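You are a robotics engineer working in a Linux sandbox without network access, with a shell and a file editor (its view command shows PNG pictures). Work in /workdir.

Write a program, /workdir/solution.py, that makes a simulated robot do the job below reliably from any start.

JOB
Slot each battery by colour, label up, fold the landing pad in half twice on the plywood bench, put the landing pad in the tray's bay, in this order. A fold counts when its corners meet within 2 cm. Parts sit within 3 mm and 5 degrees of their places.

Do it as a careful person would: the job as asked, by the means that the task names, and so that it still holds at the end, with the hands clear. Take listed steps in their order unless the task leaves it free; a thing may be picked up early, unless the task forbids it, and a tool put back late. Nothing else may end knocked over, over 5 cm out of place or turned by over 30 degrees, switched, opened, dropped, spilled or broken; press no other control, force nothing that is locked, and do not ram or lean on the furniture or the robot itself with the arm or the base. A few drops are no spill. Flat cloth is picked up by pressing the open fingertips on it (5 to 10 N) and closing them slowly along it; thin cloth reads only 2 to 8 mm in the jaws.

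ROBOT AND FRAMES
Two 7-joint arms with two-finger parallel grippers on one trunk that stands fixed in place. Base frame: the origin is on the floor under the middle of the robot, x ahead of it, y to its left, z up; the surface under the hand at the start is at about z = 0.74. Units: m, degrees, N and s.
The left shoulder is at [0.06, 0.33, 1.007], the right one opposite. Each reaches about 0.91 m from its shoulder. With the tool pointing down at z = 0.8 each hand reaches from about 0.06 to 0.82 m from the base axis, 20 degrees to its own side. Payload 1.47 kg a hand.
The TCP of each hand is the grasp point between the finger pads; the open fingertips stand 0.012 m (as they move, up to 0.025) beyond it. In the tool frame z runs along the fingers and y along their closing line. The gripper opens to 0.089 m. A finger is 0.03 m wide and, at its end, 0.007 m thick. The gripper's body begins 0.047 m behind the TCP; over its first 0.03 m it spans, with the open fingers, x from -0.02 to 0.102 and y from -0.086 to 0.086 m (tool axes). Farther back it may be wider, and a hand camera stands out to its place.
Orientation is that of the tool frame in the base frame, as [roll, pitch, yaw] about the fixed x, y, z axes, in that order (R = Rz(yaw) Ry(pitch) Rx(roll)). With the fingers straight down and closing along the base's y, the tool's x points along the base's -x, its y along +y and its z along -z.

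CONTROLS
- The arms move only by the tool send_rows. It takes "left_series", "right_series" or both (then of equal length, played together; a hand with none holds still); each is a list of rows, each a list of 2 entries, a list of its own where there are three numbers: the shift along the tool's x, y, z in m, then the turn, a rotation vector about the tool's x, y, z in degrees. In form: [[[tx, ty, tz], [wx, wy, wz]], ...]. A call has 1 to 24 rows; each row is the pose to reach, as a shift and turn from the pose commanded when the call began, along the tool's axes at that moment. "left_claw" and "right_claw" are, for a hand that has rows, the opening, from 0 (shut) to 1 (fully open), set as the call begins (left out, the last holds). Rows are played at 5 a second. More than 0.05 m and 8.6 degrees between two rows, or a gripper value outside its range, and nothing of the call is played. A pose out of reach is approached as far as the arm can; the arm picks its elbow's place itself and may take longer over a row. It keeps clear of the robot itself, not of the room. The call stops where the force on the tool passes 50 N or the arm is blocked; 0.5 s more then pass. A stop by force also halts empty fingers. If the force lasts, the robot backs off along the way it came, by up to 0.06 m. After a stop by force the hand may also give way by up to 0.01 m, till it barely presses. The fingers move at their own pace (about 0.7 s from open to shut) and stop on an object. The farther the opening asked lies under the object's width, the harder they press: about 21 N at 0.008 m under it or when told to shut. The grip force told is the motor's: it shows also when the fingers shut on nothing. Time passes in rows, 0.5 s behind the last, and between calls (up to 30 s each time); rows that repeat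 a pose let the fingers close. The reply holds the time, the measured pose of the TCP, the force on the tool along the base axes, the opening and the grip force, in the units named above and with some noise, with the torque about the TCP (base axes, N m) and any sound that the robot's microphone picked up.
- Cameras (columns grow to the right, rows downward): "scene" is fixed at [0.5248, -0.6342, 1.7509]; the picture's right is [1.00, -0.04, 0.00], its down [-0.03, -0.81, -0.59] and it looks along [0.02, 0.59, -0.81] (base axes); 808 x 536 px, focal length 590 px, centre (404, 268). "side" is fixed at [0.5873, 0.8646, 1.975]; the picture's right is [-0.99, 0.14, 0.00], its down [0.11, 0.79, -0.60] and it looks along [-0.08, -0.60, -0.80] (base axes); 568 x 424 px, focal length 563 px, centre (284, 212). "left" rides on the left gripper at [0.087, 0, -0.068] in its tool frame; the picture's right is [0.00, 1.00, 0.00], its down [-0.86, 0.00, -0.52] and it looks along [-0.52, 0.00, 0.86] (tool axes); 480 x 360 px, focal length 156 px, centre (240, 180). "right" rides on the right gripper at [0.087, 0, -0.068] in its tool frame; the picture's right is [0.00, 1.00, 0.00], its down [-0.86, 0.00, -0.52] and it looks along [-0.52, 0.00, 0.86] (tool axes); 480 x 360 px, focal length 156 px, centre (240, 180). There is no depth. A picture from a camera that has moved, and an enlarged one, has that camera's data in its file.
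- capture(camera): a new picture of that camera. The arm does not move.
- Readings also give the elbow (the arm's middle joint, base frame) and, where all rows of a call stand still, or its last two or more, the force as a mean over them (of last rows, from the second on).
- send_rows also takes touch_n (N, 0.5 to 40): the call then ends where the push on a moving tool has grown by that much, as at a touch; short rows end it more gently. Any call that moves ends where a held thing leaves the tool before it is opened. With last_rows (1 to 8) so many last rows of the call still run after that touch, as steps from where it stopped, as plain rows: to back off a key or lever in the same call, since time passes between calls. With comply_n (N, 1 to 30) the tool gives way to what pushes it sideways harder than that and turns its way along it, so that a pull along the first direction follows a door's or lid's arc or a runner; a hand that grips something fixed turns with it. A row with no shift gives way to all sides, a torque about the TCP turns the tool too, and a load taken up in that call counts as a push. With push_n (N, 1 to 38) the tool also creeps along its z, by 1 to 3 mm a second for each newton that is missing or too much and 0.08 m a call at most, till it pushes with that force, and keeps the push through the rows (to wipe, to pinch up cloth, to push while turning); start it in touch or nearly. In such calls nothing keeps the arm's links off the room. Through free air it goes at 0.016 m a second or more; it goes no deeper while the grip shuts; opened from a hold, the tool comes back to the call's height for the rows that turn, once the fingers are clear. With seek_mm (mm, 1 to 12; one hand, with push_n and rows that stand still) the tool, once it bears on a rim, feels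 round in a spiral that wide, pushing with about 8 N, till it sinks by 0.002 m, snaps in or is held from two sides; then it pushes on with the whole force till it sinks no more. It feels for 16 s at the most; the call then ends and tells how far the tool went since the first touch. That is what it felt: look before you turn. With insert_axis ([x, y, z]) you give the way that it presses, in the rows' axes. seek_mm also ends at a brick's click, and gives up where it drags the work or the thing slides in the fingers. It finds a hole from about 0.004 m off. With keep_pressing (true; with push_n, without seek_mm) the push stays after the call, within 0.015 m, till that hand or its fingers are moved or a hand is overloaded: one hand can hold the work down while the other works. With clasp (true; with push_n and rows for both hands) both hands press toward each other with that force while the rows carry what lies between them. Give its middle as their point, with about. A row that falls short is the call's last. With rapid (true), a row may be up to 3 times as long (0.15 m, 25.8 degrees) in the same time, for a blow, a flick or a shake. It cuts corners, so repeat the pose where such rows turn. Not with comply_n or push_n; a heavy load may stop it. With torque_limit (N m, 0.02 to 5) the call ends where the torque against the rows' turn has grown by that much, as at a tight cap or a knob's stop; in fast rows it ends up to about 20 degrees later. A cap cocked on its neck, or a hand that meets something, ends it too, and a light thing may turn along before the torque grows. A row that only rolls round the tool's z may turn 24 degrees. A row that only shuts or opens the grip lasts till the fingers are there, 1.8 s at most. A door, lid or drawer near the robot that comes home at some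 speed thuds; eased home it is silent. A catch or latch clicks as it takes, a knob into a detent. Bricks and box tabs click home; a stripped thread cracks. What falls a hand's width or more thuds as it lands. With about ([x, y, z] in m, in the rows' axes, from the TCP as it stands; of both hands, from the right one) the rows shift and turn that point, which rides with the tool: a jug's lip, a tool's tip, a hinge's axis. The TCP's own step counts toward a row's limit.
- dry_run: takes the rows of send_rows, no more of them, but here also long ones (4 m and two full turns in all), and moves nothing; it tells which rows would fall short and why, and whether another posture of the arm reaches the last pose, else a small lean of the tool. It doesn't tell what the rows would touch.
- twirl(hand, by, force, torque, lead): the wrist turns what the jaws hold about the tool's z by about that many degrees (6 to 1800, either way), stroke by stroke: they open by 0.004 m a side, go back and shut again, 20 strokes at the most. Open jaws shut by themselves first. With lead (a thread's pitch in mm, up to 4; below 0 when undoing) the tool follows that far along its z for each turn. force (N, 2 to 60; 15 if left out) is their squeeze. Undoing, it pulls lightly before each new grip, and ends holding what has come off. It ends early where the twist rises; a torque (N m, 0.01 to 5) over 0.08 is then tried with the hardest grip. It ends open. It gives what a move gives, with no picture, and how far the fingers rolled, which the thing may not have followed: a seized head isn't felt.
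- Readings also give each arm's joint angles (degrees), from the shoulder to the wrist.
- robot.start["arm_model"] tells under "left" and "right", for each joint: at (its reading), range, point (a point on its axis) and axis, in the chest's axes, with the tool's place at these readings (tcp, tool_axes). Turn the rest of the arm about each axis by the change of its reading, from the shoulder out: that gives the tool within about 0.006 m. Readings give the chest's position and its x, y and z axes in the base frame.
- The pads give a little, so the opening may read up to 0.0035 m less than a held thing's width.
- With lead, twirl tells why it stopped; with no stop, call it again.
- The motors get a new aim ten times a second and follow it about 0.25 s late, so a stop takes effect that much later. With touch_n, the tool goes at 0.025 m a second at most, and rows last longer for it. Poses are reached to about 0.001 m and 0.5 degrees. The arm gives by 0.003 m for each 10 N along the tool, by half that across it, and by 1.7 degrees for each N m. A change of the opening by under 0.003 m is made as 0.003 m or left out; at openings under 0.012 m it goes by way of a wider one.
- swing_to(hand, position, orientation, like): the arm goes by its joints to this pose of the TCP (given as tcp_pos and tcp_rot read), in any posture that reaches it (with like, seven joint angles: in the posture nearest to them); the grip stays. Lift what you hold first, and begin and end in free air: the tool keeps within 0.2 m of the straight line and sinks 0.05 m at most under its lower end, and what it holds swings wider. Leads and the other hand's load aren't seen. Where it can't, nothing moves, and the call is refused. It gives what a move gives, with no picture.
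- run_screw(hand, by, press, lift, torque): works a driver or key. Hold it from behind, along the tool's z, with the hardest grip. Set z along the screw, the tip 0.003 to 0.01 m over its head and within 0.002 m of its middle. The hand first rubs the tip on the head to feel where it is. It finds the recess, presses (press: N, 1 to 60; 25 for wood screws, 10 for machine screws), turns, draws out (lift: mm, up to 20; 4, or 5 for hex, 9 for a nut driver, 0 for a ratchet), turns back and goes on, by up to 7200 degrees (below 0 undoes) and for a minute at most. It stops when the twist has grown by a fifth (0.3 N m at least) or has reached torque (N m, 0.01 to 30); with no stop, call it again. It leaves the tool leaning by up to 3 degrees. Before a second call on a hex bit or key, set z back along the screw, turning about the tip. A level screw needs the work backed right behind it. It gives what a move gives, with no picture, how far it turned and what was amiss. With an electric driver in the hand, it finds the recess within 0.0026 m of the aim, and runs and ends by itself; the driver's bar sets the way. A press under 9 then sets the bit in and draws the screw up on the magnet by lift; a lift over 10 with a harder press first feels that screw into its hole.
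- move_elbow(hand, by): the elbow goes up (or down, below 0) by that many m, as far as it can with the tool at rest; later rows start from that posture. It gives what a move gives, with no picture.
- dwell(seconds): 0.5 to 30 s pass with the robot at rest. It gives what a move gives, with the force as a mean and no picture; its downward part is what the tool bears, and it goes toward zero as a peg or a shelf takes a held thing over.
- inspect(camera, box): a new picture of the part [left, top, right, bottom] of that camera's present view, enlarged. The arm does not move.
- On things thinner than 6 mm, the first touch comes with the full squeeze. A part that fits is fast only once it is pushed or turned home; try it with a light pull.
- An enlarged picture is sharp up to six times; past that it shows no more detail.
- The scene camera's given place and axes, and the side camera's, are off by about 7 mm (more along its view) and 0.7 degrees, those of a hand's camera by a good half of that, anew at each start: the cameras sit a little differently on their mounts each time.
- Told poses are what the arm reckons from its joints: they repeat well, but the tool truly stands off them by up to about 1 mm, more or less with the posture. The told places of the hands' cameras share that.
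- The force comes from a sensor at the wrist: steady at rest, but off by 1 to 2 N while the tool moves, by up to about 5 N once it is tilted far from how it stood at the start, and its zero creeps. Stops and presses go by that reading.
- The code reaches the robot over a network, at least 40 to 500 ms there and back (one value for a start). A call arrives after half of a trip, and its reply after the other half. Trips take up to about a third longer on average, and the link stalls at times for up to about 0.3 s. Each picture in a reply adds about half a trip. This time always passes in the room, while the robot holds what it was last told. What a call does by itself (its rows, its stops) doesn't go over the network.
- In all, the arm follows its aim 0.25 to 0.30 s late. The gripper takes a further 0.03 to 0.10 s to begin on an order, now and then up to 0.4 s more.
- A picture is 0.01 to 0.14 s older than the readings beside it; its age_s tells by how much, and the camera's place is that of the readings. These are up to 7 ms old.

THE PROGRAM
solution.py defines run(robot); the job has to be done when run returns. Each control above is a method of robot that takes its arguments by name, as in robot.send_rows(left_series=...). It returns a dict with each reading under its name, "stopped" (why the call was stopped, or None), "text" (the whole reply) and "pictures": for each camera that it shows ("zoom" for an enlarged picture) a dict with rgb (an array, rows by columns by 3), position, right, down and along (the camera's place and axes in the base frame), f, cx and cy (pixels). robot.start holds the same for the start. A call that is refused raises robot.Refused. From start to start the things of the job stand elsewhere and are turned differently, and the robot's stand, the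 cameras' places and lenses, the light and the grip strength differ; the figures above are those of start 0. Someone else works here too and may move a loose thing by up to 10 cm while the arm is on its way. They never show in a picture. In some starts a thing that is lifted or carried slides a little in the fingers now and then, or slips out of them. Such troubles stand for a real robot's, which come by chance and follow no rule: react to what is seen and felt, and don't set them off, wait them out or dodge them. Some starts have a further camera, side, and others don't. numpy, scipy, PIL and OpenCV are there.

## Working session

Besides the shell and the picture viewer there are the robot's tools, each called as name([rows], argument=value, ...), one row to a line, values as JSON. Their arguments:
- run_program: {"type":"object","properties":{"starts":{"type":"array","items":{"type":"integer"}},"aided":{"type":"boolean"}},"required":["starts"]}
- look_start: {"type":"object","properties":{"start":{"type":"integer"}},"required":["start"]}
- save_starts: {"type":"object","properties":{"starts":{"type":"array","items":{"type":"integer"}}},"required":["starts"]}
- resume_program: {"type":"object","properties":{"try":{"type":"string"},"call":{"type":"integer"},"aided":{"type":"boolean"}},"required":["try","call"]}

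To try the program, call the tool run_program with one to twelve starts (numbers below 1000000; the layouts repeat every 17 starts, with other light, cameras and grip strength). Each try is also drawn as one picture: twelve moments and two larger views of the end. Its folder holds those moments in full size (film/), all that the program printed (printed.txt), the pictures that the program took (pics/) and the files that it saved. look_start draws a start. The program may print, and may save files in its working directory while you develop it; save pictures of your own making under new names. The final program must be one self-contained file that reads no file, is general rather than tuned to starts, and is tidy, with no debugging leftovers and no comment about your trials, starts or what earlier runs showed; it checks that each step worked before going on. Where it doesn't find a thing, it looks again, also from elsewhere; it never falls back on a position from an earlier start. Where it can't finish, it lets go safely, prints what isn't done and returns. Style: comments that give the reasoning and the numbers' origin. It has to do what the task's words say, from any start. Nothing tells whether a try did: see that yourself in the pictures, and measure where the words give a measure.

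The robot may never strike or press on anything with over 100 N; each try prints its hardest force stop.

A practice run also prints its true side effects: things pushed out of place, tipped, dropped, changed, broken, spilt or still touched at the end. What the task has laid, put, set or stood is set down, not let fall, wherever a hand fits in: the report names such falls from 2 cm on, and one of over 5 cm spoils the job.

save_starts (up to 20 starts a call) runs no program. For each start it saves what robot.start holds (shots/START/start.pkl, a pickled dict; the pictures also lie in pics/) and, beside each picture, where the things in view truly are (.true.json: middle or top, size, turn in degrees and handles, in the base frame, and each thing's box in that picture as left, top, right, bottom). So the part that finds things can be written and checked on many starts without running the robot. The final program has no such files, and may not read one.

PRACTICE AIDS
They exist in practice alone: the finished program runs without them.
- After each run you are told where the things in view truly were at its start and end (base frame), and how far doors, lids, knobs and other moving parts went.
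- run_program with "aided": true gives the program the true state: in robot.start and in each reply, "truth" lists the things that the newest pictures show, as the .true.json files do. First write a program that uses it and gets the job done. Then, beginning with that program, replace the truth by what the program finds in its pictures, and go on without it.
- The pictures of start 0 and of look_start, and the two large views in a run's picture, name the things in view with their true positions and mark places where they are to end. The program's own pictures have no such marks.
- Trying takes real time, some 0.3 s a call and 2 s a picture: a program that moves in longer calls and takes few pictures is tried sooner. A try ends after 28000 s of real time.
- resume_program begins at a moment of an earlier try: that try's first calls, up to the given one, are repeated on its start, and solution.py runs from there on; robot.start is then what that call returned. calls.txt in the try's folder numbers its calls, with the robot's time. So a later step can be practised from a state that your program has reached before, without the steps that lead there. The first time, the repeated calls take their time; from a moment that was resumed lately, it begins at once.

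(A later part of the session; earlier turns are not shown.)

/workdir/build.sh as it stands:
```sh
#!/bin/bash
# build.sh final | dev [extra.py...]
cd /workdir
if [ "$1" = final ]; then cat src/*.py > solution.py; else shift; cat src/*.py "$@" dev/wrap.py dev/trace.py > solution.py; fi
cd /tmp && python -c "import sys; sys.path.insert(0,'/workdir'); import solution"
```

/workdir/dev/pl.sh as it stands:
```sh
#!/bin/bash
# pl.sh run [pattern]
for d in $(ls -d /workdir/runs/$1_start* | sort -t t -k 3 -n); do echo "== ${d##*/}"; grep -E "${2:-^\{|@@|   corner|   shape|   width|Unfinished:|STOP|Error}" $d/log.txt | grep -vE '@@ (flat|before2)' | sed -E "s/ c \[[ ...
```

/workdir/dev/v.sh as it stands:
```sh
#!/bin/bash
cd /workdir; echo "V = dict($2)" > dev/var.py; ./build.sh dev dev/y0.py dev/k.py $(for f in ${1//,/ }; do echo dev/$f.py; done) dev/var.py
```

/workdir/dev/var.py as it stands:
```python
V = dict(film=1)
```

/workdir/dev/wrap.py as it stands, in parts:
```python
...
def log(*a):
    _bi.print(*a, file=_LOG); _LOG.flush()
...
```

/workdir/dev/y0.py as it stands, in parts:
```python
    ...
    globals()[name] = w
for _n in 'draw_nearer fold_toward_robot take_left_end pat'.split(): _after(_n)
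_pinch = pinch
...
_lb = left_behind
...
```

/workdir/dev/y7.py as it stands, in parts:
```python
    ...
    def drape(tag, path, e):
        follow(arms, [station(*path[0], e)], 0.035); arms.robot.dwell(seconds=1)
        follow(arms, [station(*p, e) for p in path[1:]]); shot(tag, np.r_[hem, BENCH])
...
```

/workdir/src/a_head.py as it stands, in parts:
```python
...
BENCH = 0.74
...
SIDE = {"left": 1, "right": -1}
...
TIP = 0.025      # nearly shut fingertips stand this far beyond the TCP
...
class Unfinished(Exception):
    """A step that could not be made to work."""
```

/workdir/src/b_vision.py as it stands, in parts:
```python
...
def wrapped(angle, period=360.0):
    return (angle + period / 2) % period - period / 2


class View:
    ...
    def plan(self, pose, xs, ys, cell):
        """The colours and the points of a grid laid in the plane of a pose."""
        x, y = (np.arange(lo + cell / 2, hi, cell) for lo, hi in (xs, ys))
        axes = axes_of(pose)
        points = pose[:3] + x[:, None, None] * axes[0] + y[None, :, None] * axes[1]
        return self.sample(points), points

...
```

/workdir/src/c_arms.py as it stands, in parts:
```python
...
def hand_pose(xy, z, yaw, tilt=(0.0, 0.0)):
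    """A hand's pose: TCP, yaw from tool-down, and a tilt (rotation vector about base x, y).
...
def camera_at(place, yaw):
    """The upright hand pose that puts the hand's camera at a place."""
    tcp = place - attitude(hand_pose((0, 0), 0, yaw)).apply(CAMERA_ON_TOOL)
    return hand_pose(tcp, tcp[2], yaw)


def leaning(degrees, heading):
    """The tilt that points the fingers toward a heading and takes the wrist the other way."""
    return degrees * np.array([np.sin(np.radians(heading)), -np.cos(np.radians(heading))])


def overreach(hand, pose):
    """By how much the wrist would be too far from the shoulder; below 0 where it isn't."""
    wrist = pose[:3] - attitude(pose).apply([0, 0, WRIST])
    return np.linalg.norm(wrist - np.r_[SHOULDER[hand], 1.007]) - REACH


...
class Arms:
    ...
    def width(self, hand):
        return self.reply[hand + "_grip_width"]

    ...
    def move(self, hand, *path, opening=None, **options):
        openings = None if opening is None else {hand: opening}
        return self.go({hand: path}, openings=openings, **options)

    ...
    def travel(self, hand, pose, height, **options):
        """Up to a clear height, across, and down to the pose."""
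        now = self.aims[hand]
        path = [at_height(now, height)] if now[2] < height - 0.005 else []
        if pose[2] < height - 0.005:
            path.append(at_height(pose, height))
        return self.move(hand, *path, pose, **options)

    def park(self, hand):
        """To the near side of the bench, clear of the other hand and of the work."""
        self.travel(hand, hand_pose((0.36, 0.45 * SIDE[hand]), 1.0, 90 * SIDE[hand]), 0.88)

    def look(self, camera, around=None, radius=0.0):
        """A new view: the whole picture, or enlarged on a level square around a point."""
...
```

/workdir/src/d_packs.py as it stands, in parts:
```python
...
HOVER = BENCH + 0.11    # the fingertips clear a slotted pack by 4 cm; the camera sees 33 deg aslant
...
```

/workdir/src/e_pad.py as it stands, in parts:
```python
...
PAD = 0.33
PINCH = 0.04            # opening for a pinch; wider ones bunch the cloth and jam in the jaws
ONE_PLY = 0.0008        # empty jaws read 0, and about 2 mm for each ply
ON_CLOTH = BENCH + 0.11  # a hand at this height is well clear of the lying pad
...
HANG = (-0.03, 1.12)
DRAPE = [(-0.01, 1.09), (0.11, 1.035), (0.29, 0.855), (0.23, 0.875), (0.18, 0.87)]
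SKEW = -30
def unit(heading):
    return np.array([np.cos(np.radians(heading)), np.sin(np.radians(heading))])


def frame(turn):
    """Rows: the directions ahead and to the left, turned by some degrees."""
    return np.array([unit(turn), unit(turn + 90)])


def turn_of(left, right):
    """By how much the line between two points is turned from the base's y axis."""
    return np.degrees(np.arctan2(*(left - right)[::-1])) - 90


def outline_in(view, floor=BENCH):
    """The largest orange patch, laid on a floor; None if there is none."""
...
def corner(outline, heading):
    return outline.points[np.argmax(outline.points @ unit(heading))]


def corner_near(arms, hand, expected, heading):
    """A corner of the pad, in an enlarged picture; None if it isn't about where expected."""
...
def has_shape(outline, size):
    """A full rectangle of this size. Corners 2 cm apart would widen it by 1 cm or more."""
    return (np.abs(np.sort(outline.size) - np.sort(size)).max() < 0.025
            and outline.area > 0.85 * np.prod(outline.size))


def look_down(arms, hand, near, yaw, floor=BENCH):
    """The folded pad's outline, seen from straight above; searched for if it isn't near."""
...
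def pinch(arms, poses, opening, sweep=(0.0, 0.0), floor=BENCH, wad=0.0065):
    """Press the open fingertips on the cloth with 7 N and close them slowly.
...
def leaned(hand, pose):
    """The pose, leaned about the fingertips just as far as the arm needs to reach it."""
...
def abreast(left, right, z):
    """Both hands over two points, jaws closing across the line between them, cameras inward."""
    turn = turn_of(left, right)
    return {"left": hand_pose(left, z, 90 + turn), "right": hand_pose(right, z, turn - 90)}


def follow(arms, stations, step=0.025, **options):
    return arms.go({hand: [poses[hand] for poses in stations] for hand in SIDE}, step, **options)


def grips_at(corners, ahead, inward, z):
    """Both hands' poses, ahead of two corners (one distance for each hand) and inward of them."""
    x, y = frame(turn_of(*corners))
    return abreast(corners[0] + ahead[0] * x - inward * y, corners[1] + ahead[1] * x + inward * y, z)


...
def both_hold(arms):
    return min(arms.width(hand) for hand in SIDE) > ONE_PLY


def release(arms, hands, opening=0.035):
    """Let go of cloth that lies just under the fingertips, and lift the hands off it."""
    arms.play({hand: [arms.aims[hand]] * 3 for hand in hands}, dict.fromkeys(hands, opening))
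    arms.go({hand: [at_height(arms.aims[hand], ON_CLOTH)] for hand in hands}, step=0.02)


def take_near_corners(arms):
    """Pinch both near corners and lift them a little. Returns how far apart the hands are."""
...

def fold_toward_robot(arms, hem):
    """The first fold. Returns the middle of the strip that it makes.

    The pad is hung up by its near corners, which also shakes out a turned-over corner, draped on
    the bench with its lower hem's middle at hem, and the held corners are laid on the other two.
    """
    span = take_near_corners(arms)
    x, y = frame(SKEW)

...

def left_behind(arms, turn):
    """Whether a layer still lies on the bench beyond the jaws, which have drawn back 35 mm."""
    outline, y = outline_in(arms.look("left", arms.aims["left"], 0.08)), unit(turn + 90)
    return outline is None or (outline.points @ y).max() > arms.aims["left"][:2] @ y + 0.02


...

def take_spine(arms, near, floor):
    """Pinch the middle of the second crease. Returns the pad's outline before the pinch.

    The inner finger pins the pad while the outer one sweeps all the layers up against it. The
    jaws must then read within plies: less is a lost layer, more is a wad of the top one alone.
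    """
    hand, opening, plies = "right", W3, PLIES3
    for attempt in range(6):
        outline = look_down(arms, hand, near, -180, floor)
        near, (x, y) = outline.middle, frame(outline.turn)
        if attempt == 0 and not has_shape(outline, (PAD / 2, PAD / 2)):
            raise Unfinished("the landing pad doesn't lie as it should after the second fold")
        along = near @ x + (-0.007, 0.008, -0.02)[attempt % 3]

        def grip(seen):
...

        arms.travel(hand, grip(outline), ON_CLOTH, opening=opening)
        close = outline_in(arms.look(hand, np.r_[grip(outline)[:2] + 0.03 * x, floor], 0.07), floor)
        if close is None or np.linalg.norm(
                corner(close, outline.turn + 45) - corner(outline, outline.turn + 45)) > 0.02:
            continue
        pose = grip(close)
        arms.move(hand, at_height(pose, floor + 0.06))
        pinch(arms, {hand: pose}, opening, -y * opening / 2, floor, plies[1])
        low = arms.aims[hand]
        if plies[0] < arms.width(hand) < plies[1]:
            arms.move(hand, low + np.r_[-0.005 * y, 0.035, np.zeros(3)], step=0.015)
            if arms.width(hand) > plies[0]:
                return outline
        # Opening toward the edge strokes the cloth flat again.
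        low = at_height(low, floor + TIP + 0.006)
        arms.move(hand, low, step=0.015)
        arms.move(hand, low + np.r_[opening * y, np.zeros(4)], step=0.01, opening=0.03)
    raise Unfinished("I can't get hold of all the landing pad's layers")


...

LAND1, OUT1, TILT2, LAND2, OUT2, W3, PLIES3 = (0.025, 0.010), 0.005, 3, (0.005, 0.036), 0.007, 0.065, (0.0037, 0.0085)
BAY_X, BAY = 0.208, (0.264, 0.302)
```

View /tmp/a.png

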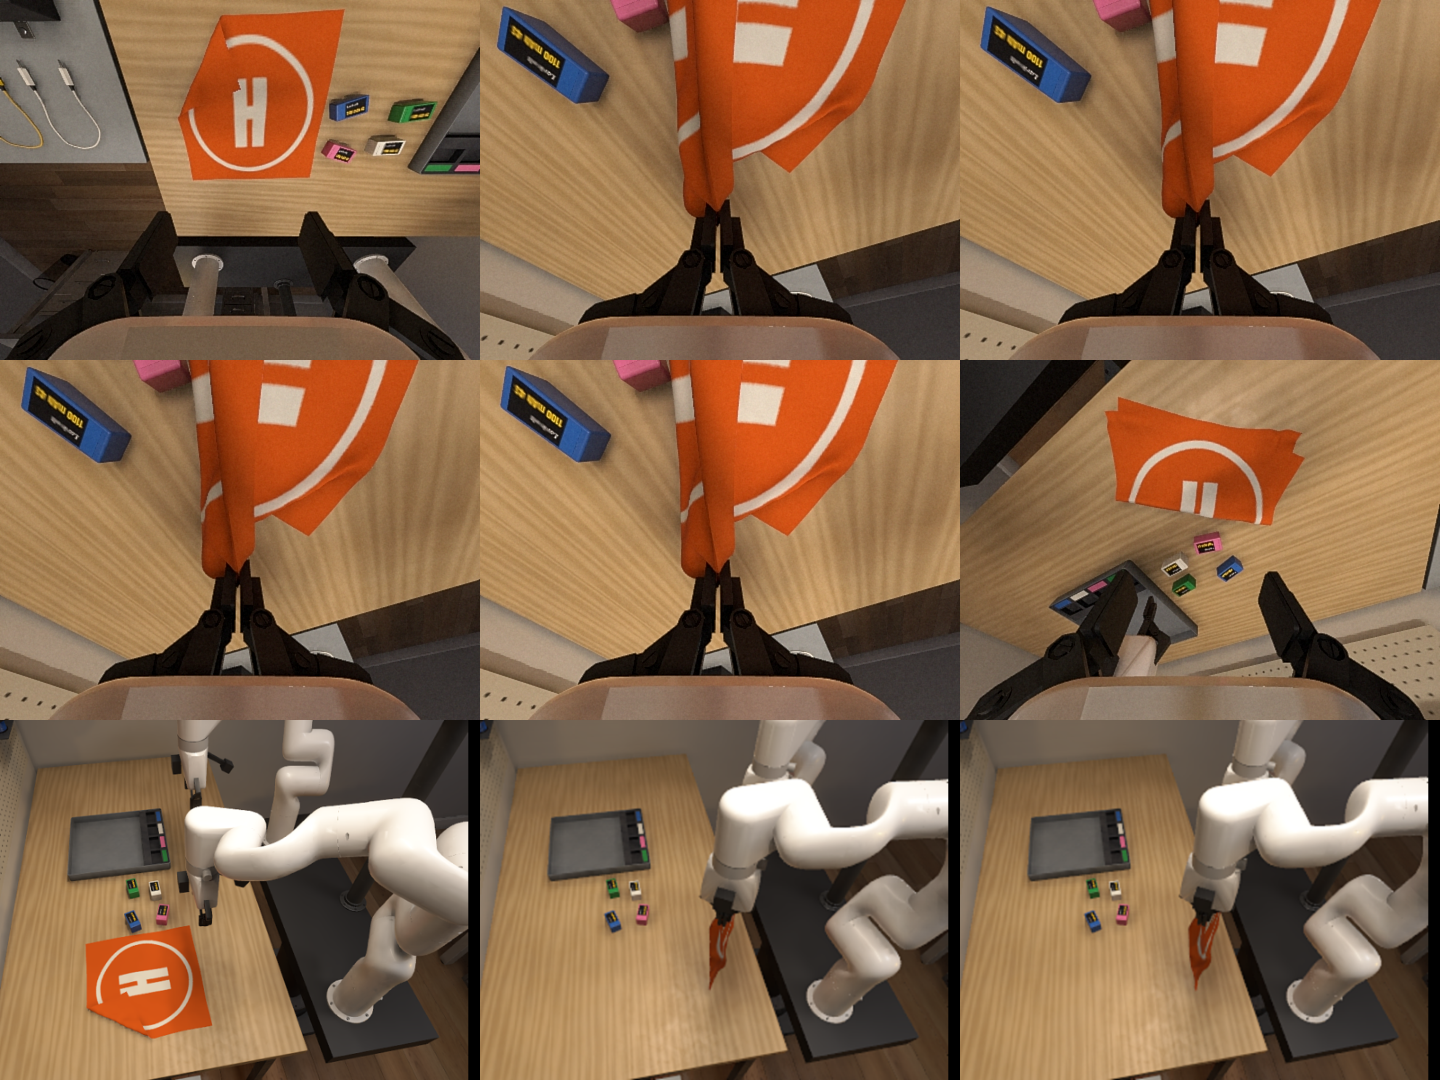

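```bash
cd /workdir && python - <<'EOF'
s = open('src/e_pad.py').read()
a = s.index('def fold_toward_robot(')
b = s.index('def take_spine(')
s = s[:a] + '''def drape(arms, station):
    """Hang the held cloth up and lay its lower half on the bench. Returns each camera's outline."""
    follow(arms, [station(*HANG)], 0.035)
    arms.robot.dwell(seconds=1)
    follow(arms, [station(*place) for place in DRAPE])
    outlines = [outline_in(arms.look(hand)) for hand in SIDE]
    if None in outlines or not both_hold(arms):
        raise Unfinished("the landing pad slipped")
    return outlines


def stations_from(hem, turn, span):
    """Both hands' poses, as a function of how far they are ahead of a hem and how high."""
    x, y = frame(turn)

    def station(ahead, z):
        poses = abreast(hem + ahead * x + span / 2 * y, hem + ahead * x - span / 2 * y, z)
        return {hand: leaned(hand, pose) for hand, pose in poses.items()}
    return station


def lies_straight(corners):
    """A corner that is turned under or pleated shortens the hem or sets it askew."""
    return (abs(np.linalg.norm(np.subtract(*corners)) - PAD) < 0.01
            and abs(turn_of(*corners) - SKEW) < 2.5)


def fold_toward_robot(arms, hem):
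    """The first fold. Returns the middle of the strip that it makes.

    The pad is hung up by its near corners, which also lets a turned-over corner fall open, draped
    on the bench with its lower hem's middle at hem, and the held corners are laid on the other two.
    """
    for tries_left in (3, 2, 1, 0):
        span = take_near_corners(arms)
        outlines = drape(arms, stations_from(hem, SKEW, span))
        # The held part is in the air and seems wider than it is; 150 degrees picks the lying corners.
        corners = [corner(outline, SKEW + 150 * SIDE[hand]) for hand, outline in zip(SIDE, outlines)]
        if lies_straight(corners) or not tries_left:
            break
        # A corner's own weight may not open an old crease, but the whole pad's does. So spread
        # it with the lower hem toward the robot, and take it by that hem the next time.
        station = stations_from(np.array([hem[0], 0.18]), 0, span)
        follow(arms, [station(*place) for place in [HANG] + DRAPE[:3] + [(0.33, 0.785)]])
        release(arms, SIDE)
        arms.park("right")
    inward = (np.linalg.norm(np.subtract(*corners)) - span) / 2 - 0.003
    # The pinched hem stands up in the jaws, and falls out ahead of them as they open.
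    ahead = np.array(LAND1)
    follow(arms, [grips_at(corners, ahead + 0.03, inward, 0.82),
                  grips_at(corners, ahead, inward, 0.79)])
    follow(arms, [grips_at(corners, ahead, inward, BENCH + TIP + 0.017)], 0.006)
    release(arms, SIDE)
    return np.mean(corners, axis=0) + PAD / 4 * unit(turn_of(*corners))


def hem_place(arms):
    """Where to lay the first fold: on the bench, yet near enough for the second one."""
    arms.travel("right", camera_at(np.array([0.42, -0.1, BENCH + 0.33]), -90), HOVER)
    rgb, points = arms.look("right").plan(np.array([0, 0, BENCH, 0, 0]), (0.12, 0.42), (-0.28, -0.04),
                                          0.004)
    arms.park("right")
    # Floor and stand are less than half as bright as plywood.
    profile = np.nanmedian(rgb[..., 1], axis=1)
    edge = points[np.flatnonzero(profile < 0.65 * np.nanmedian(profile[-25:])).max(initial=0), 0, 0]
    return np.array([edge + 0.04 + PAD / 2 * frame(SKEW)[1, 0], 0.1])


def astride(hem_corner, turn, z, span=0.135):
    """Both hands at the strip's right end, jaws closing along it, cameras outward.

    They lean by 3 degrees, which brings the finger on the bench as low as the lower layer
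    although the other finger stands on two layers.
    """
    x, y = frame(turn)
    first, tilt = hem_corner + 0.014 * x + 0.015 * y, leaning(3, turn + 90)
    return {"left": hand_pose(first, z, turn, tilt),
            "right": hand_pose(first + span * x, z, turn - 180, tilt)}


def shifted(poses, shift, z):
    return {hand: hand_pose(pose[:2] + shift, z, pose[3], pose[4:]) for hand, pose in poses.items()}


def left_behind(arms, hand, outward, floor=BENCH):
    """Whether a layer still lies on the floor beyond the jaws, which have drawn back from it."""
    outline = outline_in(arms.look(hand, arms.aims[hand], 0.08), floor)
    return outline is None or ((outline.points - arms.aims[hand][:2]) @ outward).max() > 0.02


def take_right_end(arms, near):
    """Pinch both corners of the strip's right end and lift them a little. Returns its turn."""
    for _ in range(5):
        arms.travel("right", hand_pose(near + 0.22 * unit(SKEW - 30), 0.9, SKEW - 180), ON_CLOTH)
        strip = look_down(arms, "left", near, SKEW)
        near, turn = strip.middle, SKEW + wrapped(strip.turn - SKEW, 90)
        if not has_shape(strip, (PAD / 2, PAD + 0.015)):
            raise Unfinished("the landing pad doesn't lie as it should after the first fold")
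        corners = [corner(strip, turn - 135), corner(strip, turn - 45)]
        follow(arms, [astride(corners[0], turn, 0.9), astride(corners[0], turn, 0.83)], 0.04,
               openings=dict.fromkeys(SIDE, PINCH))
        corners = [corner_near(arms, hand, expected, turn - 90 - 45 * SIDE[hand])
                   for hand, expected in zip(SIDE, corners)]
        if any(seen is None for seen in corners):
            continue
        turn = turn_of(*corners) - 90
        poses = astride(corners[0], turn, 0.79, np.linalg.norm(np.subtract(*corners)) - 0.028)
        y = unit(turn + 90)
        follow(arms, [poses])
        pinch(arms, poses, PINCH)
        follow(arms, [shifted(poses, 0.02 * y, 0.815)], 0.015)
        if both_hold(arms) and not left_behind(arms, "left", -y):
            return turn
        follow(arms, [shifted(poses, 0, BENCH + TIP + 0.01)], 0.01)
        release(arms, SIDE)
    raise Unfinished("I can't get hold of both layers of the landing pad")


def fold_to_right(arms, near):
    """The second fold, made like the first but along the strip. Returns the middle of the pad."""
    turn = take_right_end(arms, near)
    poses, (x, y) = dict(arms.aims), frame(turn)

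    def station(left, z):
        raised = shifted(poses, (left - 0.03) * y, z)
        return {hand: pose if overreach(hand, pose) < 0 else leaned(hand, pose)
                for hand, pose in raised.items()}

    follow(arms, [station(0.1, 0.95)], 0.035)
    target = corner(drape(arms, station)[0], turn - 120)
    shift = target + (0.014 + LAND2[0]) * x + LAND2[1] * y - poses["left"][:2]
    follow(arms, [shifted(poses, shift + 0.03 * y, 0.82), shifted(poses, shift, 0.79)])
    follow(arms, [shifted(poses, shift, BENCH + TIP + 0.017)], 0.006)
    release(arms, SIDE)
    arms.park("left")
    return target + PAD / 4 * (x + y)


''' + s[b:]
s = s.replace('''        pinch(arms, {hand: pose}, opening, -y * opening / 2, floor, plies[1])
        low = arms.aims[hand]
        if plies[0] < arms.width(hand) < plies[1]:
            arms.move(hand, low + np.r_[-0.005 * y, 0.035, np.zeros(3)], step=0.015)
            if arms.width(hand) > plies[0]:
                return outline
''', '''        pinch(arms, {hand: pose}, opening, -y * opening / 2, floor, 0.0085)
        low = arms.aims[hand]
        arms.move(hand, low + np.r_[-0.005 * y, 0.035, np.zeros(3)], step=0.015)
        if arms.width(hand) > ONE_PLY and not left_behind(arms, hand, y, floor):
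            return outline
''').replace('hand, opening, plies = "right", W3, PLIES3', 'hand, opening = "right", W3').replace('''    The inner finger pins the pad while the outer one sweeps all the layers up against it. The
    jaws must then read within plies: less is a lost layer, more is a wad of the top one alone.
''', '''    The inner finger pins the pad while the outer one sweeps all the layers up against it.
''')
a = s.index('LAND1, OUT1')
s = s[:a] + '''LAND1, LAND2, OUT2, W3 = (0.034, 0.011), (0.0, 0.015), 0.007, 0.065
BAY_X, BAY = 0.208, (0.264, 0.302)
'''
open('src/e_pad.py','w').write(s)
s = open('dev/y0.py').read()
s = s.replace("'draw_nearer fold_toward_robot take_left_end pat'", "'draw_nearer drape fold_toward_robot take_right_end fold_to_right take_spine pat'")
s = s.replace("def left_behind(arms, turn):\n    r = _lb(arms, turn); log('   width left_behind', r); return r", "def left_behind(arms, hand, *a):\n    r = _lb(arms, hand, *a); log('   width left_behind', r, arms.width(hand)); return r")
open('dev/y0.py','w').write(s)
EOF
sed -i 's/|STOP|Error}/|STOP[^:]*: the (arm|held)|Error}/' dev/pl.sh; dev/v.sh z1 ""
```

```text
(no output)
```

run_program(starts=[18,21,22,23,26,27,31,33], aided=true)

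```text
start 18: the program ran to its end; ended at 234 s after 199 calls; force stops 0; side effects: landing pad is still touched; picture: runs/042_start18/film.png
truly, at the start (base frame, m): green flight pack middle [0.621, -0.187, 0.756], turned -103.0 degrees; pink flight pack middle [0.532, -0.118, 0.756], turned -58.0 degrees; white flight pack middle [0.527, -0.215, 0.756], turned -88.0 degrees; blue flight pack middle [0.633, -0.062, 0.756], turned -109.0 degrees; landing pad middle [0.607, 0.151, 0.741], its own corners [[0.469, 0.335, 0.741], [0.428, 0.01, 0.741], [0.757, -0.026, 0.741], [0.668, 0.167, 0.741]], 88% lying open; plywood bench top [0.625, -0.325, 0.74], turned -90.0 degrees; tray's bay top [0.714, -0.45, 0.744], turned -90.0 degrees; grey field tray middle [0.67, -0.45, 0.758], turned -90.0 degrees
truly, at the end (base frame, m): green flight pack middle [0.621, -0.187, 0.756], turned -103.0 degrees; pink flight pack middle [0.532, -0.118, 0.756], turned -58.0 degrees; white flight pack middle [0.527, -0.215, 0.756], turned -88.0 degrees; blue flight pack middle [0.633, -0.062, 0.756], turned -109.0 degrees; landing pad middle [0.501, 0.181, 0.753], its own corners [[0.411, 0.203, 0.746], [0.42, 0.197, 0.743], [0.42, 0.198, 0.742], [0.428, 0.193, 0.742]], 11% lying open; plywood bench top [0.625, -0.325, 0.74], turned -90.0 degrees; tray's bay top [0.714, -0.45, 0.744], turned -90.0 degrees; white lead middle [0.6, 0.535, 0.742]; yellow lead middle [0.6, 0.68, 0.742]
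pine
    raise Unfinished("I can't get hold of all the landing pad's layers")
<run_path>.Unfinished: I can't get hold of all the landing pad's layers

start 21: the program ran to its end; ended at 258 s after 184 calls; force stops 0; side effects: none; picture: runs/042_start21/film.png
truly, at the start (base frame, m): green flight pack middle [0.646, -0.225, 0.756], turned -112.0 degrees; pink flight pack middle [0.568, -0.121, 0.756], turned -112.0 degrees; white flight pack middle [0.572, -0.218, 0.756], turned -120.0 degrees; blue flight pack middle [0.651, -0.054, 0.756], turned -75.0 degrees; landing pad middle [0.671, 0.148, 0.741], its own corners [[0.517, 0.318, 0.741], [0.507, -0.009, 0.741], [0.837, -0.014, 0.741], [0.73, 0.169, 0.741]], 88% lying open; plywood bench top [0.625, -0.325, 0.74], turned -90.0 degrees; tray's bay top [0.714, -0.45, 0.744], turned -90.0 degrees; grey field tray middle [0.67, -0.45, 0.758], turned -90.0 degrees
truly, at the end (base frame, m): green flight pack middle [0.646, -0.225, 0.756], turned -112.0 degrees; pink flight pack middle [0.568, -0.121, 0.756], turned -112.0 degrees; white flight pack middle [0.572, -0.218, 0.756], turned -120.0 degrees; blue flight pack middle [0.651, -0.054, 0.756], turned -75.0 degrees; landing pad middle [0.718, -0.43, 0.751], its own corners [[0.625, -0.501, 0.747], [0.661, -0.518, 0.745], [0.65, -0.518, 0.745], [0.627, -0.477, 0.747]], 24% lying open; plywood bench top [0.625, -0.325, 0.74], turned -90.0 degrees; tray's bay top [0.714, -0.45, 0.744], turned -90.0 degrees; grey field tray middle [0.67, -0.45, 0.758], turned -90.0 degrees; white lead middle [0.6, 0.535, 0.742]; yellow lead middle [0.6, 0.68, 0.742]; white plug middle [0.698, 0.495, 0.746], turned -90.0 degrees; white plug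 middle [0.698, 0.575, 0.746], turned -90.0 degrees

start 22: the program ran to its end; ended at 183 s after 98 calls; force stops 0; side effects: none; picture: runs/042_start22/film.png
truly, at the start (base frame, m): green flight pack middle [0.632, -0.166, 0.756], turned -82.0 degrees; pink flight pack middle [0.542, -0.04, 0.756], turned -106.0 degrees; white flight pack middle [0.557, -0.144, 0.756], turned -87.0 degrees; blue flight pack middle [0.64, -0.029, 0.756], turned -72.0 degrees; landing pad middle [0.617, 0.171, 0.741], its own corners [[0.452, 0.332, 0.741], [0.462, 0.005, 0.741], [0.792, 0.02, 0.741], [0.674, 0.196, 0.741]], 89% lying open; plywood bench top [0.625, -0.275, 0.74], turned -90.0 degrees; tray's bay top [0.714, -0.4, 0.744], turned -90.0 degrees; grey field tray middle [0.67, -0.4, 0.758], turned -90.0 degrees
truly, at the end (base frame, m): green flight pack middle [0.632, -0.166, 0.756], turned -82.0 degrees; pink flight pack middle [0.542, -0.04, 0.756], turned -106.0 degrees; white flight pack middle [0.557, -0.144, 0.756], turned -87.0 degrees; blue flight pack middle [0.64, -0.029, 0.756], turned -72.0 degrees; landing pad middle [0.438, 0.022, 0.745], its own corners [[0.331, 0.006, 0.741], [0.34, -0.027, 0.741], [0.326, -0.011, 0.741], [0.333, 0.018, 0.741]], 29% lying open; plywood bench top [0.625, -0.275, 0.74], turned -90.0 degrees; tray's bay top [0.714, -0.4, 0.744], turned -90.0 degrees; white lead middle [0.6, 0.585, 0.742]; white plug middle [0.698, 0.545, 0.746], turned -90.0 degrees; yellow lead middle [0.6, 0.73, 0.742]
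he landing pad doesn't lie as it should after the second fold")
<run_path>.Unfinished: the landing pad doesn't lie as it should after the second fold

start 23: the program ran to its end; ended at 271 s after 201 calls; force stops 0; side effects: landing pad is still touched; picture: runs/042_start23/film.png
truly, at the start (base frame, m): green flight pack middle [0.635, -0.203, 0.756], turned -100.0 degrees; pink flight pack middle [0.571, -0.061, 0.756], turned -113.0 degrees; white flight pack middle [0.563, -0.204, 0.756], turned -72.0 degrees; blue flight pack middle [0.666, -0.069, 0.756], turned -88.0 degrees; landing pad middle [0.719, 0.181, 0.741], its own corners [[0.604, 0.38, 0.741], [0.525, 0.063, 0.741], [0.847, -0.012, 0.741], [0.782, 0.19, 0.741]], 89% lying open; plywood bench top [0.625, -0.325, 0.74], turned -90.0 degrees; tray's bay top [0.714, -0.45, 0.744], turned -90.0 degrees; grey field tray middle [0.67, -0.45, 0.758], turned -90.0 degrees
truly, at the end (base frame, m): green flight pack middle [0.635, -0.203, 0.756], turned -100.0 degrees; pink flight pack middle [0.571, -0.061, 0.756], turned -113.0 degrees; white flight pack middle [0.563, -0.204, 0.756], turned -72.0 degrees; blue flight pack middle [0.666, -0.069, 0.756], turned -88.0 degrees; landing pad middle [0.452, 0.144, 0.747], its own corners [[0.336, 0.101, 0.741], [0.372, 0.137, 0.744], [0.352, 0.101, 0.744], [0.352, 0.091, 0.743]], 25% lying open; plywood bench top [0.625, -0.325, 0.74], turned -90.0 degrees; tray's bay top [0.714, -0.45, 0.744], turned -90.0 degrees
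pine
    raise Unfinished("I can't get hold of all the landing pad's layers")
<run_path>.Unfinished: I can't get hold of all the landing pad's layers

start 26: the program ran to its end; ended at 177 s after 104 calls; force stops 0; side effects: none; picture: runs/042_start26/film.png
truly, at the start (base frame, m): green flight pack middle [0.628, -0.166, 0.756], turned -98.0 degrees; pink flight pack middle [0.574, -0.06, 0.756], turned -69.0 degrees; white flight pack middle [0.532, -0.152, 0.756], turned -82.0 degrees; blue flight pack middle [0.639, -0.023, 0.756], turned -81.0 degrees; landing pad middle [0.697, 0.206, 0.741], its own corners [[0.58, 0.405, 0.741], [0.503, 0.086, 0.741], [0.825, 0.014, 0.741], [0.759, 0.216, 0.741]], 88% lying open; plywood bench top [0.625, -0.275, 0.74], turned -90.0 degrees; tray's bay top [0.714, -0.4, 0.744], turned -90.0 degrees; grey field tray middle [0.67, -0.4, 0.758], turned -90.0 degrees
truly, at the end (base frame, m): green flight pack middle [0.628, -0.166, 0.756], turned -98.0 degrees; pink flight pack middle [0.574, -0.06, 0.756], turned -69.0 degrees; white flight pack middle [0.532, -0.152, 0.756], turned -82.0 degrees; blue flight pack middle [0.639, -0.023, 0.756], turned -81.0 degrees; landing pad middle [0.432, -0.018, 0.748], its own corners [[0.345, -0.089, 0.741], [0.448, -0.011, 0.755], [0.303, -0.047, 0.741], [0.317, -0.025, 0.741]], 30% lying open; plywood bench top [0.625, -0.275, 0.74], turned -90.0 degrees; tray's bay top [0.714, -0.4, 0.744], turned -90.0 degrees; white lead middle [0.6, 0.585, 0.742]; white plug middle [0.698, 0.545, 0.746], turned -90.0 degrees; yellow lead middle [0.6, 0.73, 0.742]
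he landing pad doesn't lie as it should after the second fold")
<run_path>.Unfinished: the landing pad doesn't lie as it should after the second fold

start 27: the program ran to its end; ended at 136 s after 98 calls; force stops 0; side effects: none; picture: runs/042_start27/film.png
truly, at the start (base frame, m): green flight pack middle [0.656, -0.137, 0.756], turned -112.0 degrees; pink flight pack middle [0.53, -0.078, 0.756], turned -102.0 degrees; white flight pack middle [0.553, -0.178, 0.756], turned -111.0 degrees; blue flight pack middle [0.66, -0.048, 0.756], turned -76.0 degrees; landing pad middle [0.682, 0.2, 0.741], its own corners [[0.487, 0.322, 0.741], [0.566, 0.004, 0.741], [0.885, 0.089, 0.741], [0.733, 0.237, 0.741]], 89% lying open; plywood bench top [0.625, -0.275, 0.74], turned -90.0 degrees; tray's bay top [0.714, -0.4, 0.744], turned -90.0 degrees; grey field tray middle [0.67, -0.4, 0.758], turned -90.0 degrees
truly, at the end (base frame, m): green flight pack middle [0.656, -0.137, 0.756], turned -112.0 degrees; pink flight pack middle [0.53, -0.078, 0.756], turned -102.0 degrees; white flight pack middle [0.553, -0.178, 0.756], turned -111.0 degrees; blue flight pack middle [0.66, -0.048, 0.756], turned -76.0 degrees; landing pad middle [0.39, -0.041, 0.746], its own corners [[0.276, -0.036, 0.751], [0.289, -0.078, 0.741], [0.291, -0.077, 0.741], [0.281, -0.062, 0.741]], 27% lying open; plywood bench top [0.625, -0.275, 0.74], turned -90.0 degrees; tray's bay top [0.714, -0.4, 0.744], turned -90.0 degrees; white lead middle [0.6, 0.585, 0.742]; white plug middle [0.698, 0.545, 0.746], turned -90.0 degrees; yellow lead middle [0.6, 0.73, 0.742]
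he landing pad doesn't lie as it should after the second fold")
<run_path>.Unfinished: the landing pad doesn't lie as it should after the second fold

start 31: the program ran to its end; ended at 243 s after 191 calls; force stops 0; side effects: landing pad is still touched; picture: runs/042_start31/film.png
truly, at the start (base frame, m): green flight pack middle [0.667, -0.139, 0.756], turned -65.0 degrees; pink flight pack middle [0.577, -0.002, 0.756], turned -84.0 degrees; white flight pack middle [0.567, -0.124, 0.756], turned -118.0 degrees; blue flight pack middle [0.652, -0.018, 0.756], turned -95.0 degrees; landing pad middle [0.6, 0.225, 0.741], its own corners [[0.468, 0.414, 0.741], [0.416, 0.091, 0.741], [0.743, 0.043, 0.741], [0.661, 0.239, 0.741]], 88% lying open; plywood bench top [0.625, -0.275, 0.74], turned -90.0 degrees; tray's bay top [0.714, -0.4, 0.744], turned -90.0 degrees; grey field tray middle [0.67, -0.4, 0.758], turned -90.0 degrees
truly, at the end (base frame, m): green flight pack middle [0.667, -0.139, 0.756], turned -65.0 degrees; pink flight pack middle [0.577, -0.002, 0.756], turned -84.0 degrees; white flight pack middle [0.567, -0.124, 0.756], turned -118.0 degrees; blue flight pack middle [0.652, -0.018, 0.756], turned -95.0 degrees; landing pad middle [0.493, 0.159, 0.75], its own corners [[0.383, 0.169, 0.744], [0.406, 0.177, 0.746], [0.388, 0.163, 0.742], [0.392, 0.16, 0.742]], 17% lying open; plywood bench top [0.625, -0.275, 0.74], turned -90.0 degrees; tray's bay top [0.714, -0.4, 0.744], turned -90.0 degrees; white lead middle [0.6, 0.585, 0.742]; white plug middle [0.698, 0.545, 0.746], turned -90.0 degrees
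pine
    raise Unfinished("I can't get hold of all the landing pad's layers")
<run_path>.Unfinished: I can't get hold of all the landing pad's layers

start 33: the program ran to its end; ended at 179 s after 134 calls; force stops 0; side effects: none; picture: runs/042_start33/film.png
truly, at the start (base frame, m): green flight pack middle [0.624, -0.235, 0.756], turned -59.0 degrees; pink flight pack middle [0.532, -0.066, 0.756], turned -104.0 degrees; white flight pack middle [0.52, -0.178, 0.756], turned -109.0 degrees; blue flight pack middle [0.669, -0.097, 0.756], turned -101.0 degrees; landing pad middle [0.601, 0.171, 0.741], its own corners [[0.435, 0.331, 0.741], [0.447, 0.003, 0.741], [0.777, 0.021, 0.741], [0.658, 0.197, 0.741]], 88% lying open; plywood bench top [0.625, -0.325, 0.74], turned -90.0 degrees; tray's bay top [0.714, -0.45, 0.744], turned -90.0 degrees; grey field tray middle [0.67, -0.45, 0.758], turned -90.0 degrees
truly, at the end (base frame, m): green flight pack middle [0.624, -0.235, 0.756], turned -59.0 degrees; pink flight pack middle [0.532, -0.066, 0.756], turned -104.0 degrees; white flight pack middle [0.52, -0.178, 0.756], turned -109.0 degrees; blue flight pack middle [0.669, -0.097, 0.756], turned -101.0 degrees; landing pad middle [0.709, -0.422, 0.75], its own corners [[0.629, -0.507, 0.745], [0.637, -0.503, 0.747], [0.632, -0.501, 0.747], [0.632, -0.49, 0.75]], 24% lying open; plywood bench top [0.625, -0.325, 0.74], turned -90.0 degrees; tray's bay top [0.714, -0.45, 0.744], turned -90.0 degrees; grey field tray middle [0.67, -0.45, 0.758], turned -90.0 degrees; white lead middle [0.6, 0.535, 0.742]; yellow lead middle [0.6, 0.68, 0.742]; white plug middle [0.698, 0.495, 0.746], turned -90.0 degrees; white plug middle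 [0.698, 0.575, 0.746], turned -90.0 degrees
```

```bash
cd /workdir && W=150 dev/pl.sh 042 | grep -v "hem \["
```

```text
== 042_start18
   width 0.0032 0.004
@@ drape C1-C2 [170,12,105] C0-C3 [169,2,102] C3-C2 [0,334,0] C2 [268,-53,741] pairs 200 197 open 0.64
   corners [array([0.4348,0.2327]),array([ 0.2728,-0.0538])] 329 -29.5 err [-0. -3.] [ 5. -1.] z 0.741 0.741
@@ fold_toward_robot C1-C2 [7,6,5] C0-C3 [11,4,0] C3-C2 [13,335,0] C2 [256,-50,741] pairs 10 11 open 0.51
   shape [0.4142 0.0508] [0.1708 0.3432] -32.8 0.98 True
   width 0.0092 0.006
   width left_behind False 0.0092
@@ take_right_end C1-C2 [5,1,3] C0-C3 [7,3,0] C3-C2 [4,293,-47] C2 [276,-24,788] pairs 6 8 open 0.45
@@ drape C1-C2 [5,-1,3] C0-C3 [-12,8,7] C3-C2 [-6,-154,-101] C2 [357,103,844] pairs 6 16 open 0.31
@@ fold_to_right C1 [1,-3,3] C0 [-6,10,2] C3 [9,3,0] C2 [266,-25,741] MAX 17 open 0.27 top 0.757
   shape [0.3768 0.0003] [0.1744 0.173 ] -32.6 0.978 True
   width 0.0075
   width left_behind True 0.0072
   width 0.0064
   width left_behind True 0.0064
   width 0.0056
   width left_behind True 0.0056
   width 0.0072
   width left_behind True 0.0068
   width 0.0133
   width left_behind True 0.0127
   width 0.0081
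   width left_behind True 0.0075
<run_path>.Unfinished: I cant get hold of all the landing pads layers
== 042_start21
   width 0.0031 0.002
@@ drape C1-C2 [164,-8,104] C0-C3 [110,-15,102] C3-C2 [53,326,0] C2 [279,-38,741] pairs 194 151 open 0.57
   corners [array([0.4798,0.2102]),array([ 0.2848,-0.0403])] 317 -37.9 err [-8. -8.] [ 6. -2.] z 0.741 0.741
   width 0.0016 0.0043
@@ drape C1-C2 [-161,-3,-102] C0-C3 [-163,6,-100] C3-C2 [1,328,0] C2 [415,-130,843] pairs 191 191 open 0.62
   corners [array([0.4408,0.2372]),array([ 0.2788,-0.0523])] 332 -29.2 err [-139.   84.] [-136.   78.] z 0.843 0.843
@@ fold_toward_robot C1-C2 [5,-6,0] C0-C3 [-24,-3,-2] C3-C2 [27,333,2] C2 [273,-44,741] pairs 8 24 open 0.51
   shape [0.4236 0.0471] [0.1735 0.3505] -31.5 0.961 True
   width 0.0113 0.0027
   width left_behind True 0.0113
   shape [0.4179 0.0412] [0.1744 0.3436] -31.6 0.976 True
   width 0.0035 0.0027
   width left_behind False 0.002
@@ take_right_end C1-C2 [30,-2,-2] C0-C3 [-24,-3,-1] C3-C2 [26,279,-68] C2 [284,-22,810] pairs 30 24 open 0.44
@@ drape C1-C2 [29,-3,-3] C0-C3 [-6,-12,1] C3-C2 [19,-143,-126] C2 [368,102,868] pairs 30 13 open 0.3
@@ fold_to_right C1 [22,-4,0] C0 [-13,15,2] C3 [-7,27,0] C2 [298,-56,741] MAX 43 open 0.28 top 0.767
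   shape [ 0.4106 -0.025 ] [0.1808 0.1777] -33.3 0.956 True
   width 0.0035
   width left_behind True 0.0035
   width 0.0066
   width left_behind False 0.0035
@@ take_spine C1 [18,-5,0] C0 [-19,17,2] C3 [-12,30,0] C2 [317,-30,741] MAX 46 open 0.19 top 0.81
@@ before_pat C1 [11,0,0] C0 [-25,17,2] C3 [-23,41,2] C2 [650,-518,745] MAX 53 open 0.24 top 0.782
@@ pat C1 [11,0,0] C0 [-25,17,2] C3 [-23,41,2] C2 [650,-518,745] MAX 53 open 0.24 top 0.782
== 042_start22
   width 0.0029 0.0024
@@ drape C1-C2 [161,-10,102] C0-C3 [113,-13,103] C3-C2 [48,328,0] C2 [280,-42,741] pairs 191 153 open 0.56
   corners [array([0.4798,0.2132]),array([ 0.2818,-0.0403])] 322 -38.0 err [-6. -5.] [2. 2.] z 0.741 0.741
   width 0.0019 0.0024
@@ drape C1-C2 [-162,6,-102] C0-C3 [-152,14,-102] C3-C2 [1,326,2] C2 [414,-132,843] pairs 191 184 open 0.61
   corners [array([0.4513,0.2387]),array([ 0.2788,-0.0463])] 333 -31.2 err [-127.   89.] [-135.   86.] z 0.845 0.843
@@ fold_toward_robot C1-C2 [9,-3,0] C0-C3 [-19,1,-10] C3-C2 [40,331,10] C2 [269,-38,741] pairs 9 21 open 0.51
   shape [0.4234 0.0544] [0.1724 0.351 ] -33.2 0.965 True
   width 0.0029 0.0029
   width left_behind False 0.0029
@@ take_right_end C1-C2 [15,-13,-15] C0-C3 [-16,4,-6] C3-C2 [36,271,-48] C2 [287,-6,795] pairs 25 17 open 0.44
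@@ drape C1-C2 [15,-12,-17] C0-C3 [3,-11,-5] C3-C2 [18,-105,-105] C2 [374,115,853] pairs 26 12 open 0.28
@@ fold_to_right C1 [20,-7,0] C0 [-4,17,0] C3 [-8,29,0] C2 [326,-11,741] MAX 46 open 0.29 top 0.766
   shape [0.4551 0.0063] [0.2531 0.1771] -32.9 0.845 False
<run_path>.Unfinished: the landing pad doesnt lie as it should after the second fold
== 042_start23
   width 0.002 0.0048
@@ drape C1-C2 [163,17,106] C0-C3 [168,-5,110] C3-C2 [-5,334,0] C2 [268,-59,741] pairs 196 201 open 0.64
   corners [array([0.4318,0.2312]),array([ 0.2713,-0.0568])] 330 -29.1 err [ 1. -2.] [3. 2.] z 0.741 0.741
@@ fold_toward_robot C1-C2 [3,7,5] C0-C3 [13,-3,14] C3-C2 [4,336,0] C2 [259,-56,741] pairs 9 19 open 0.51
   shape [0.4118 0.045 ] [0.1683 0.348 ] -30.6 0.969 True
   width 0.0092 0.0051
   width left_behind False 0.0092
@@ take_right_end C1-C2 [4,-2,7] C0-C3 [9,-3,14] C3-C2 [-1,289,-43] C2 [280,-26,784] pairs 8 17 open 0.45
@@ drape C1-C2 [4,-2,7] C0-C3 [-20,15,-1] C3-C2 [0,-160,-98] C2 [360,101,840] pairs 8 25 open 0.31
@@ fold_to_right C1 [1,-13,9] C0 [-26,19,0] C3 [-5,6,0] C2 [281,-46,741] MAX 43 open 0.28 top 0.76
   shape [ 0.3767 -0.0086] [0.1885 0.1805] -26.6 0.942 True
   width 0.0109
   width left_behind True 0.0109
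   width 0.0041
   width left_behind True 0.0031
   width 0.0054
   width left_behind True 0.0037
   width 0.0037
   width left_behind True 0.0037
   width 0.0044
   width left_behind True 0.0041
   width 0.0041
   width left_behind True 0.0041
<run_path>.Unfinished: I cant get hold of all the landing pads layers
== 042_start26
   width 0.004 0.0028
@@ drape C1-C2 [156,23,101] C0-C3 [171,12,100] C3-C2 [-13,335,0] C2 [271,-71,741] pairs 188 198 open 0.63
   corners [array([0.4288,0.2252]),array([ 0.2758,-0.0688])] 331 -27.5 err [ 2. -1.] [5. 2.] z 0.741 0.741
   width 0.0036 0.0036
@@ drape C1-C2 [-149,10,-100] C0-C3 [-153,10,-102] C3-C2 [0,335,2] C2 [416,-135,841] pairs 180 184 open 0.6
   corners [array([0.4573,0.2387]),array([ 0.2908,-0.0433])] 327 -30.6 err [-126.   84.] [-125.   92.] z 0.843 0.841
@@ fold_toward_robot C1-C2 [11,-2,-1] C0-C3 [-18,-2,-1] C3-C2 [22,336,0] C2 [283,-45,742] pairs 11 18 open 0.51
   shape [0.4323 0.0554] [0.1751 0.3553] -33.7 0.951 True
   width 0.01 0.0032
   width left_behind False 0.0096
@@ take_right_end C1-C2 [20,3,-24] C0-C3 [-22,1,-1] C3-C2 [37,287,-71] C2 [293,-17,813] pairs 31 22 open 0.44
@@ drape C1-C2 [116,-9,-108] C0-C3 [60,-39,0] C3-C2 [15,-144,-116] C2 [379,106,865] pairs 159 72 open 0.36
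@@ fold_to_right C1 [108,104,14] C0 [57,-15,0] C3 [1,26,0] C2 [303,-47,741] MAX 150 open 0.3 top 0.776
   shape [ 0.4124 -0.0157] [0.2031 0.187 ] -36.5 0.875 False
<run_path>.Unfinished: the landing pad doesnt lie as it should after the second fold
== 042_start27
   width 0.0031 0.0037
@@ drape C1-C2 [166,14,105] C0-C3 [170,5,102] C3-C2 [-5,334,0] C2 [265,-58,741] pairs 197 199 open 0.64
   corners [array([0.4273,0.2312]),array([ 0.2683,-0.0583])] 330 -28.8 err [-1. -3.] [ 3. -0.] z 0.741 0.741
@@ fold_toward_robot C1-C2 [5,1,1] C0-C3 [6,1,2] C3-C2 [8,335,0] C2 [254,-53,741] pairs 5 7 open 0.51
   shape [0.4098 0.0469] [0.1675 0.3445] -30.7 0.977 True
   width 0.0105 0.0037
   width left_behind True 0.0105
   shape [0.4032 0.0409] [0.1688 0.3392] -29.6 0.983 True
   width 0.0041 0.0044
   width left_behind False 0.0037
@@ take_right_end C1-C2 [-4,0,3] C0-C3 [-6,-1,0] C3-C2 [-6,283,-45] C2 [271,-34,786] pairs 5 6 open 0.44
@@ drape C1-C2 [-3,-1,3] C0-C3 [-20,16,10] C3-C2 [32,-170,-102] C2 [346,96,843] pairs 4 28 open 0.29
@@ fold_to_right C1 [-1,-2,0] C0 [-33,28,10] C3 [-16,8,0] C2 [291,-77,741] MAX 45 open 0.27 top 0.765
   shape [ 0.3848 -0.0397] [0.194  0.1709] -30.5 0.892 False
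<run_path>.Unfinished: the landing pad doesnt lie as it should after the second fold
== 042_start31
   width 0.0036 0.0036
@@ drape C1-C2 [171,11,102] C0-C3 [171,0,102] C3-C2 [0,336,0] C2 [262,-54,741] pairs 199 199 open 0.65
   corners [array([0.4318,0.2342]),array([ 0.2668,-0.0553])] 333 -29.7 err [ 2. -3.] [ 5. -1.] z 0.741 0.741
@@ fold_toward_robot C1-C2 [9,4,1] C0-C3 [9,2,1] C3-C2 [14,337,0] C2 [250,-50,741] pairs 10 10 open 0.52
   shape [0.409  0.0493] [0.1713 0.345 ] -32.8 0.976 True
   width 0.0044 0.004
   width left_behind False 0.0044
@@ take_right_end C1-C2 [2,0,3] C0-C3 [6,1,0] C3-C2 [4,291,-45] C2 [270,-20,786] pairs 4 6 open 0.46
@@ drape C1-C2 [1,0,3] C0-C3 [-10,6,4] C3-C2 [-1,-153,-99] C2 [353,105,843] pairs 3 12 open 0.31
@@ fold_to_right C1 [0,0,3] C0 [-6,12,0] C3 [7,6,0] C2 [267,-29,741] MAX 14 open 0.27 top 0.758
   shape [ 0.3767 -0.0026] [0.1739 0.1752] -31.0 0.956 True
   width 0.006
   width left_behind True 0.0044
   width 0.0056
   width left_behind True 0.0052
   width 0.0076
   width left_behind True 0.0068
   width 0.0072
   width left_behind True 0.0068
   width 0.0104
   width left_behind True 0.0104
   width 0.0068
   width left_behind True 0.006
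<run_path>.Unfinished: I cant get hold of all the landing pads layers
== 042_start33
   width 0.0038 0.0035
@@ drape C1-C2 [170,8,102] C0-C3 [168,-8,111] C3-C2 [0,335,0] C2 [264,-54,741] pairs 198 202 open 0.64
   corners [array([0.4318,0.2327]),array([ 0.2683,-0.0538])] 330 -29.7 err [-0. -3.] [4. 0.] z 0.741 0.741
@@ fold_toward_robot C1-C2 [6,2,1] C0-C3 [12,-6,15] C3-C2 [15,336,0] C2 [252,-49,741] pairs 6 20 open 0.51
   shape [0.4096 0.0492] [0.1688 0.3421] -32.6 0.979 True
   width 0.0046 0.0046
   width left_behind False 0.0038
@@ take_right_end C1-C2 [0,0,3] C0-C3 [9,-3,13] C3-C2 [6,288,-45] C2 [273,-19,786] pairs 3 16 open 0.45
@@ drape C1-C2 [1,-1,3] C0-C3 [-8,7,-2] C3-C2 [3,-153,-100] C2 [356,105,843] pairs 3 11 open 0.3
@@ fold_to_right C1 [2,-1,2] C0 [-14,17,0] C3 [-6,12,0] C2 [280,-42,741] MAX 25 open 0.28 top 0.761
   shape [ 0.3852 -0.0076] [0.1801 0.1753] -29.1 0.965 True
   width 0.0101
   width left_behind True 0.0095
   width 0.0038
   width left_behind False 0.0038
@@ take_spine C1 [4,3,4] C0 [-14,10,0] C3 [-5,12,3] C2 [295,-4,741] MAX 20 open 0.18 top 0.825
@@ before_pat C1 [6,-1,-1] C0 [-2,-7,-3] C3 [1,9,3] C2 [631,-499,748] MAX 17 open 0.24 top 0.775
@@ pat C1 [5,-2,0] C0 [-3,-6,-2] C3 [0,11,3] C2 [632,-501,747] MAX 18 open 0.24 top 0.775
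```

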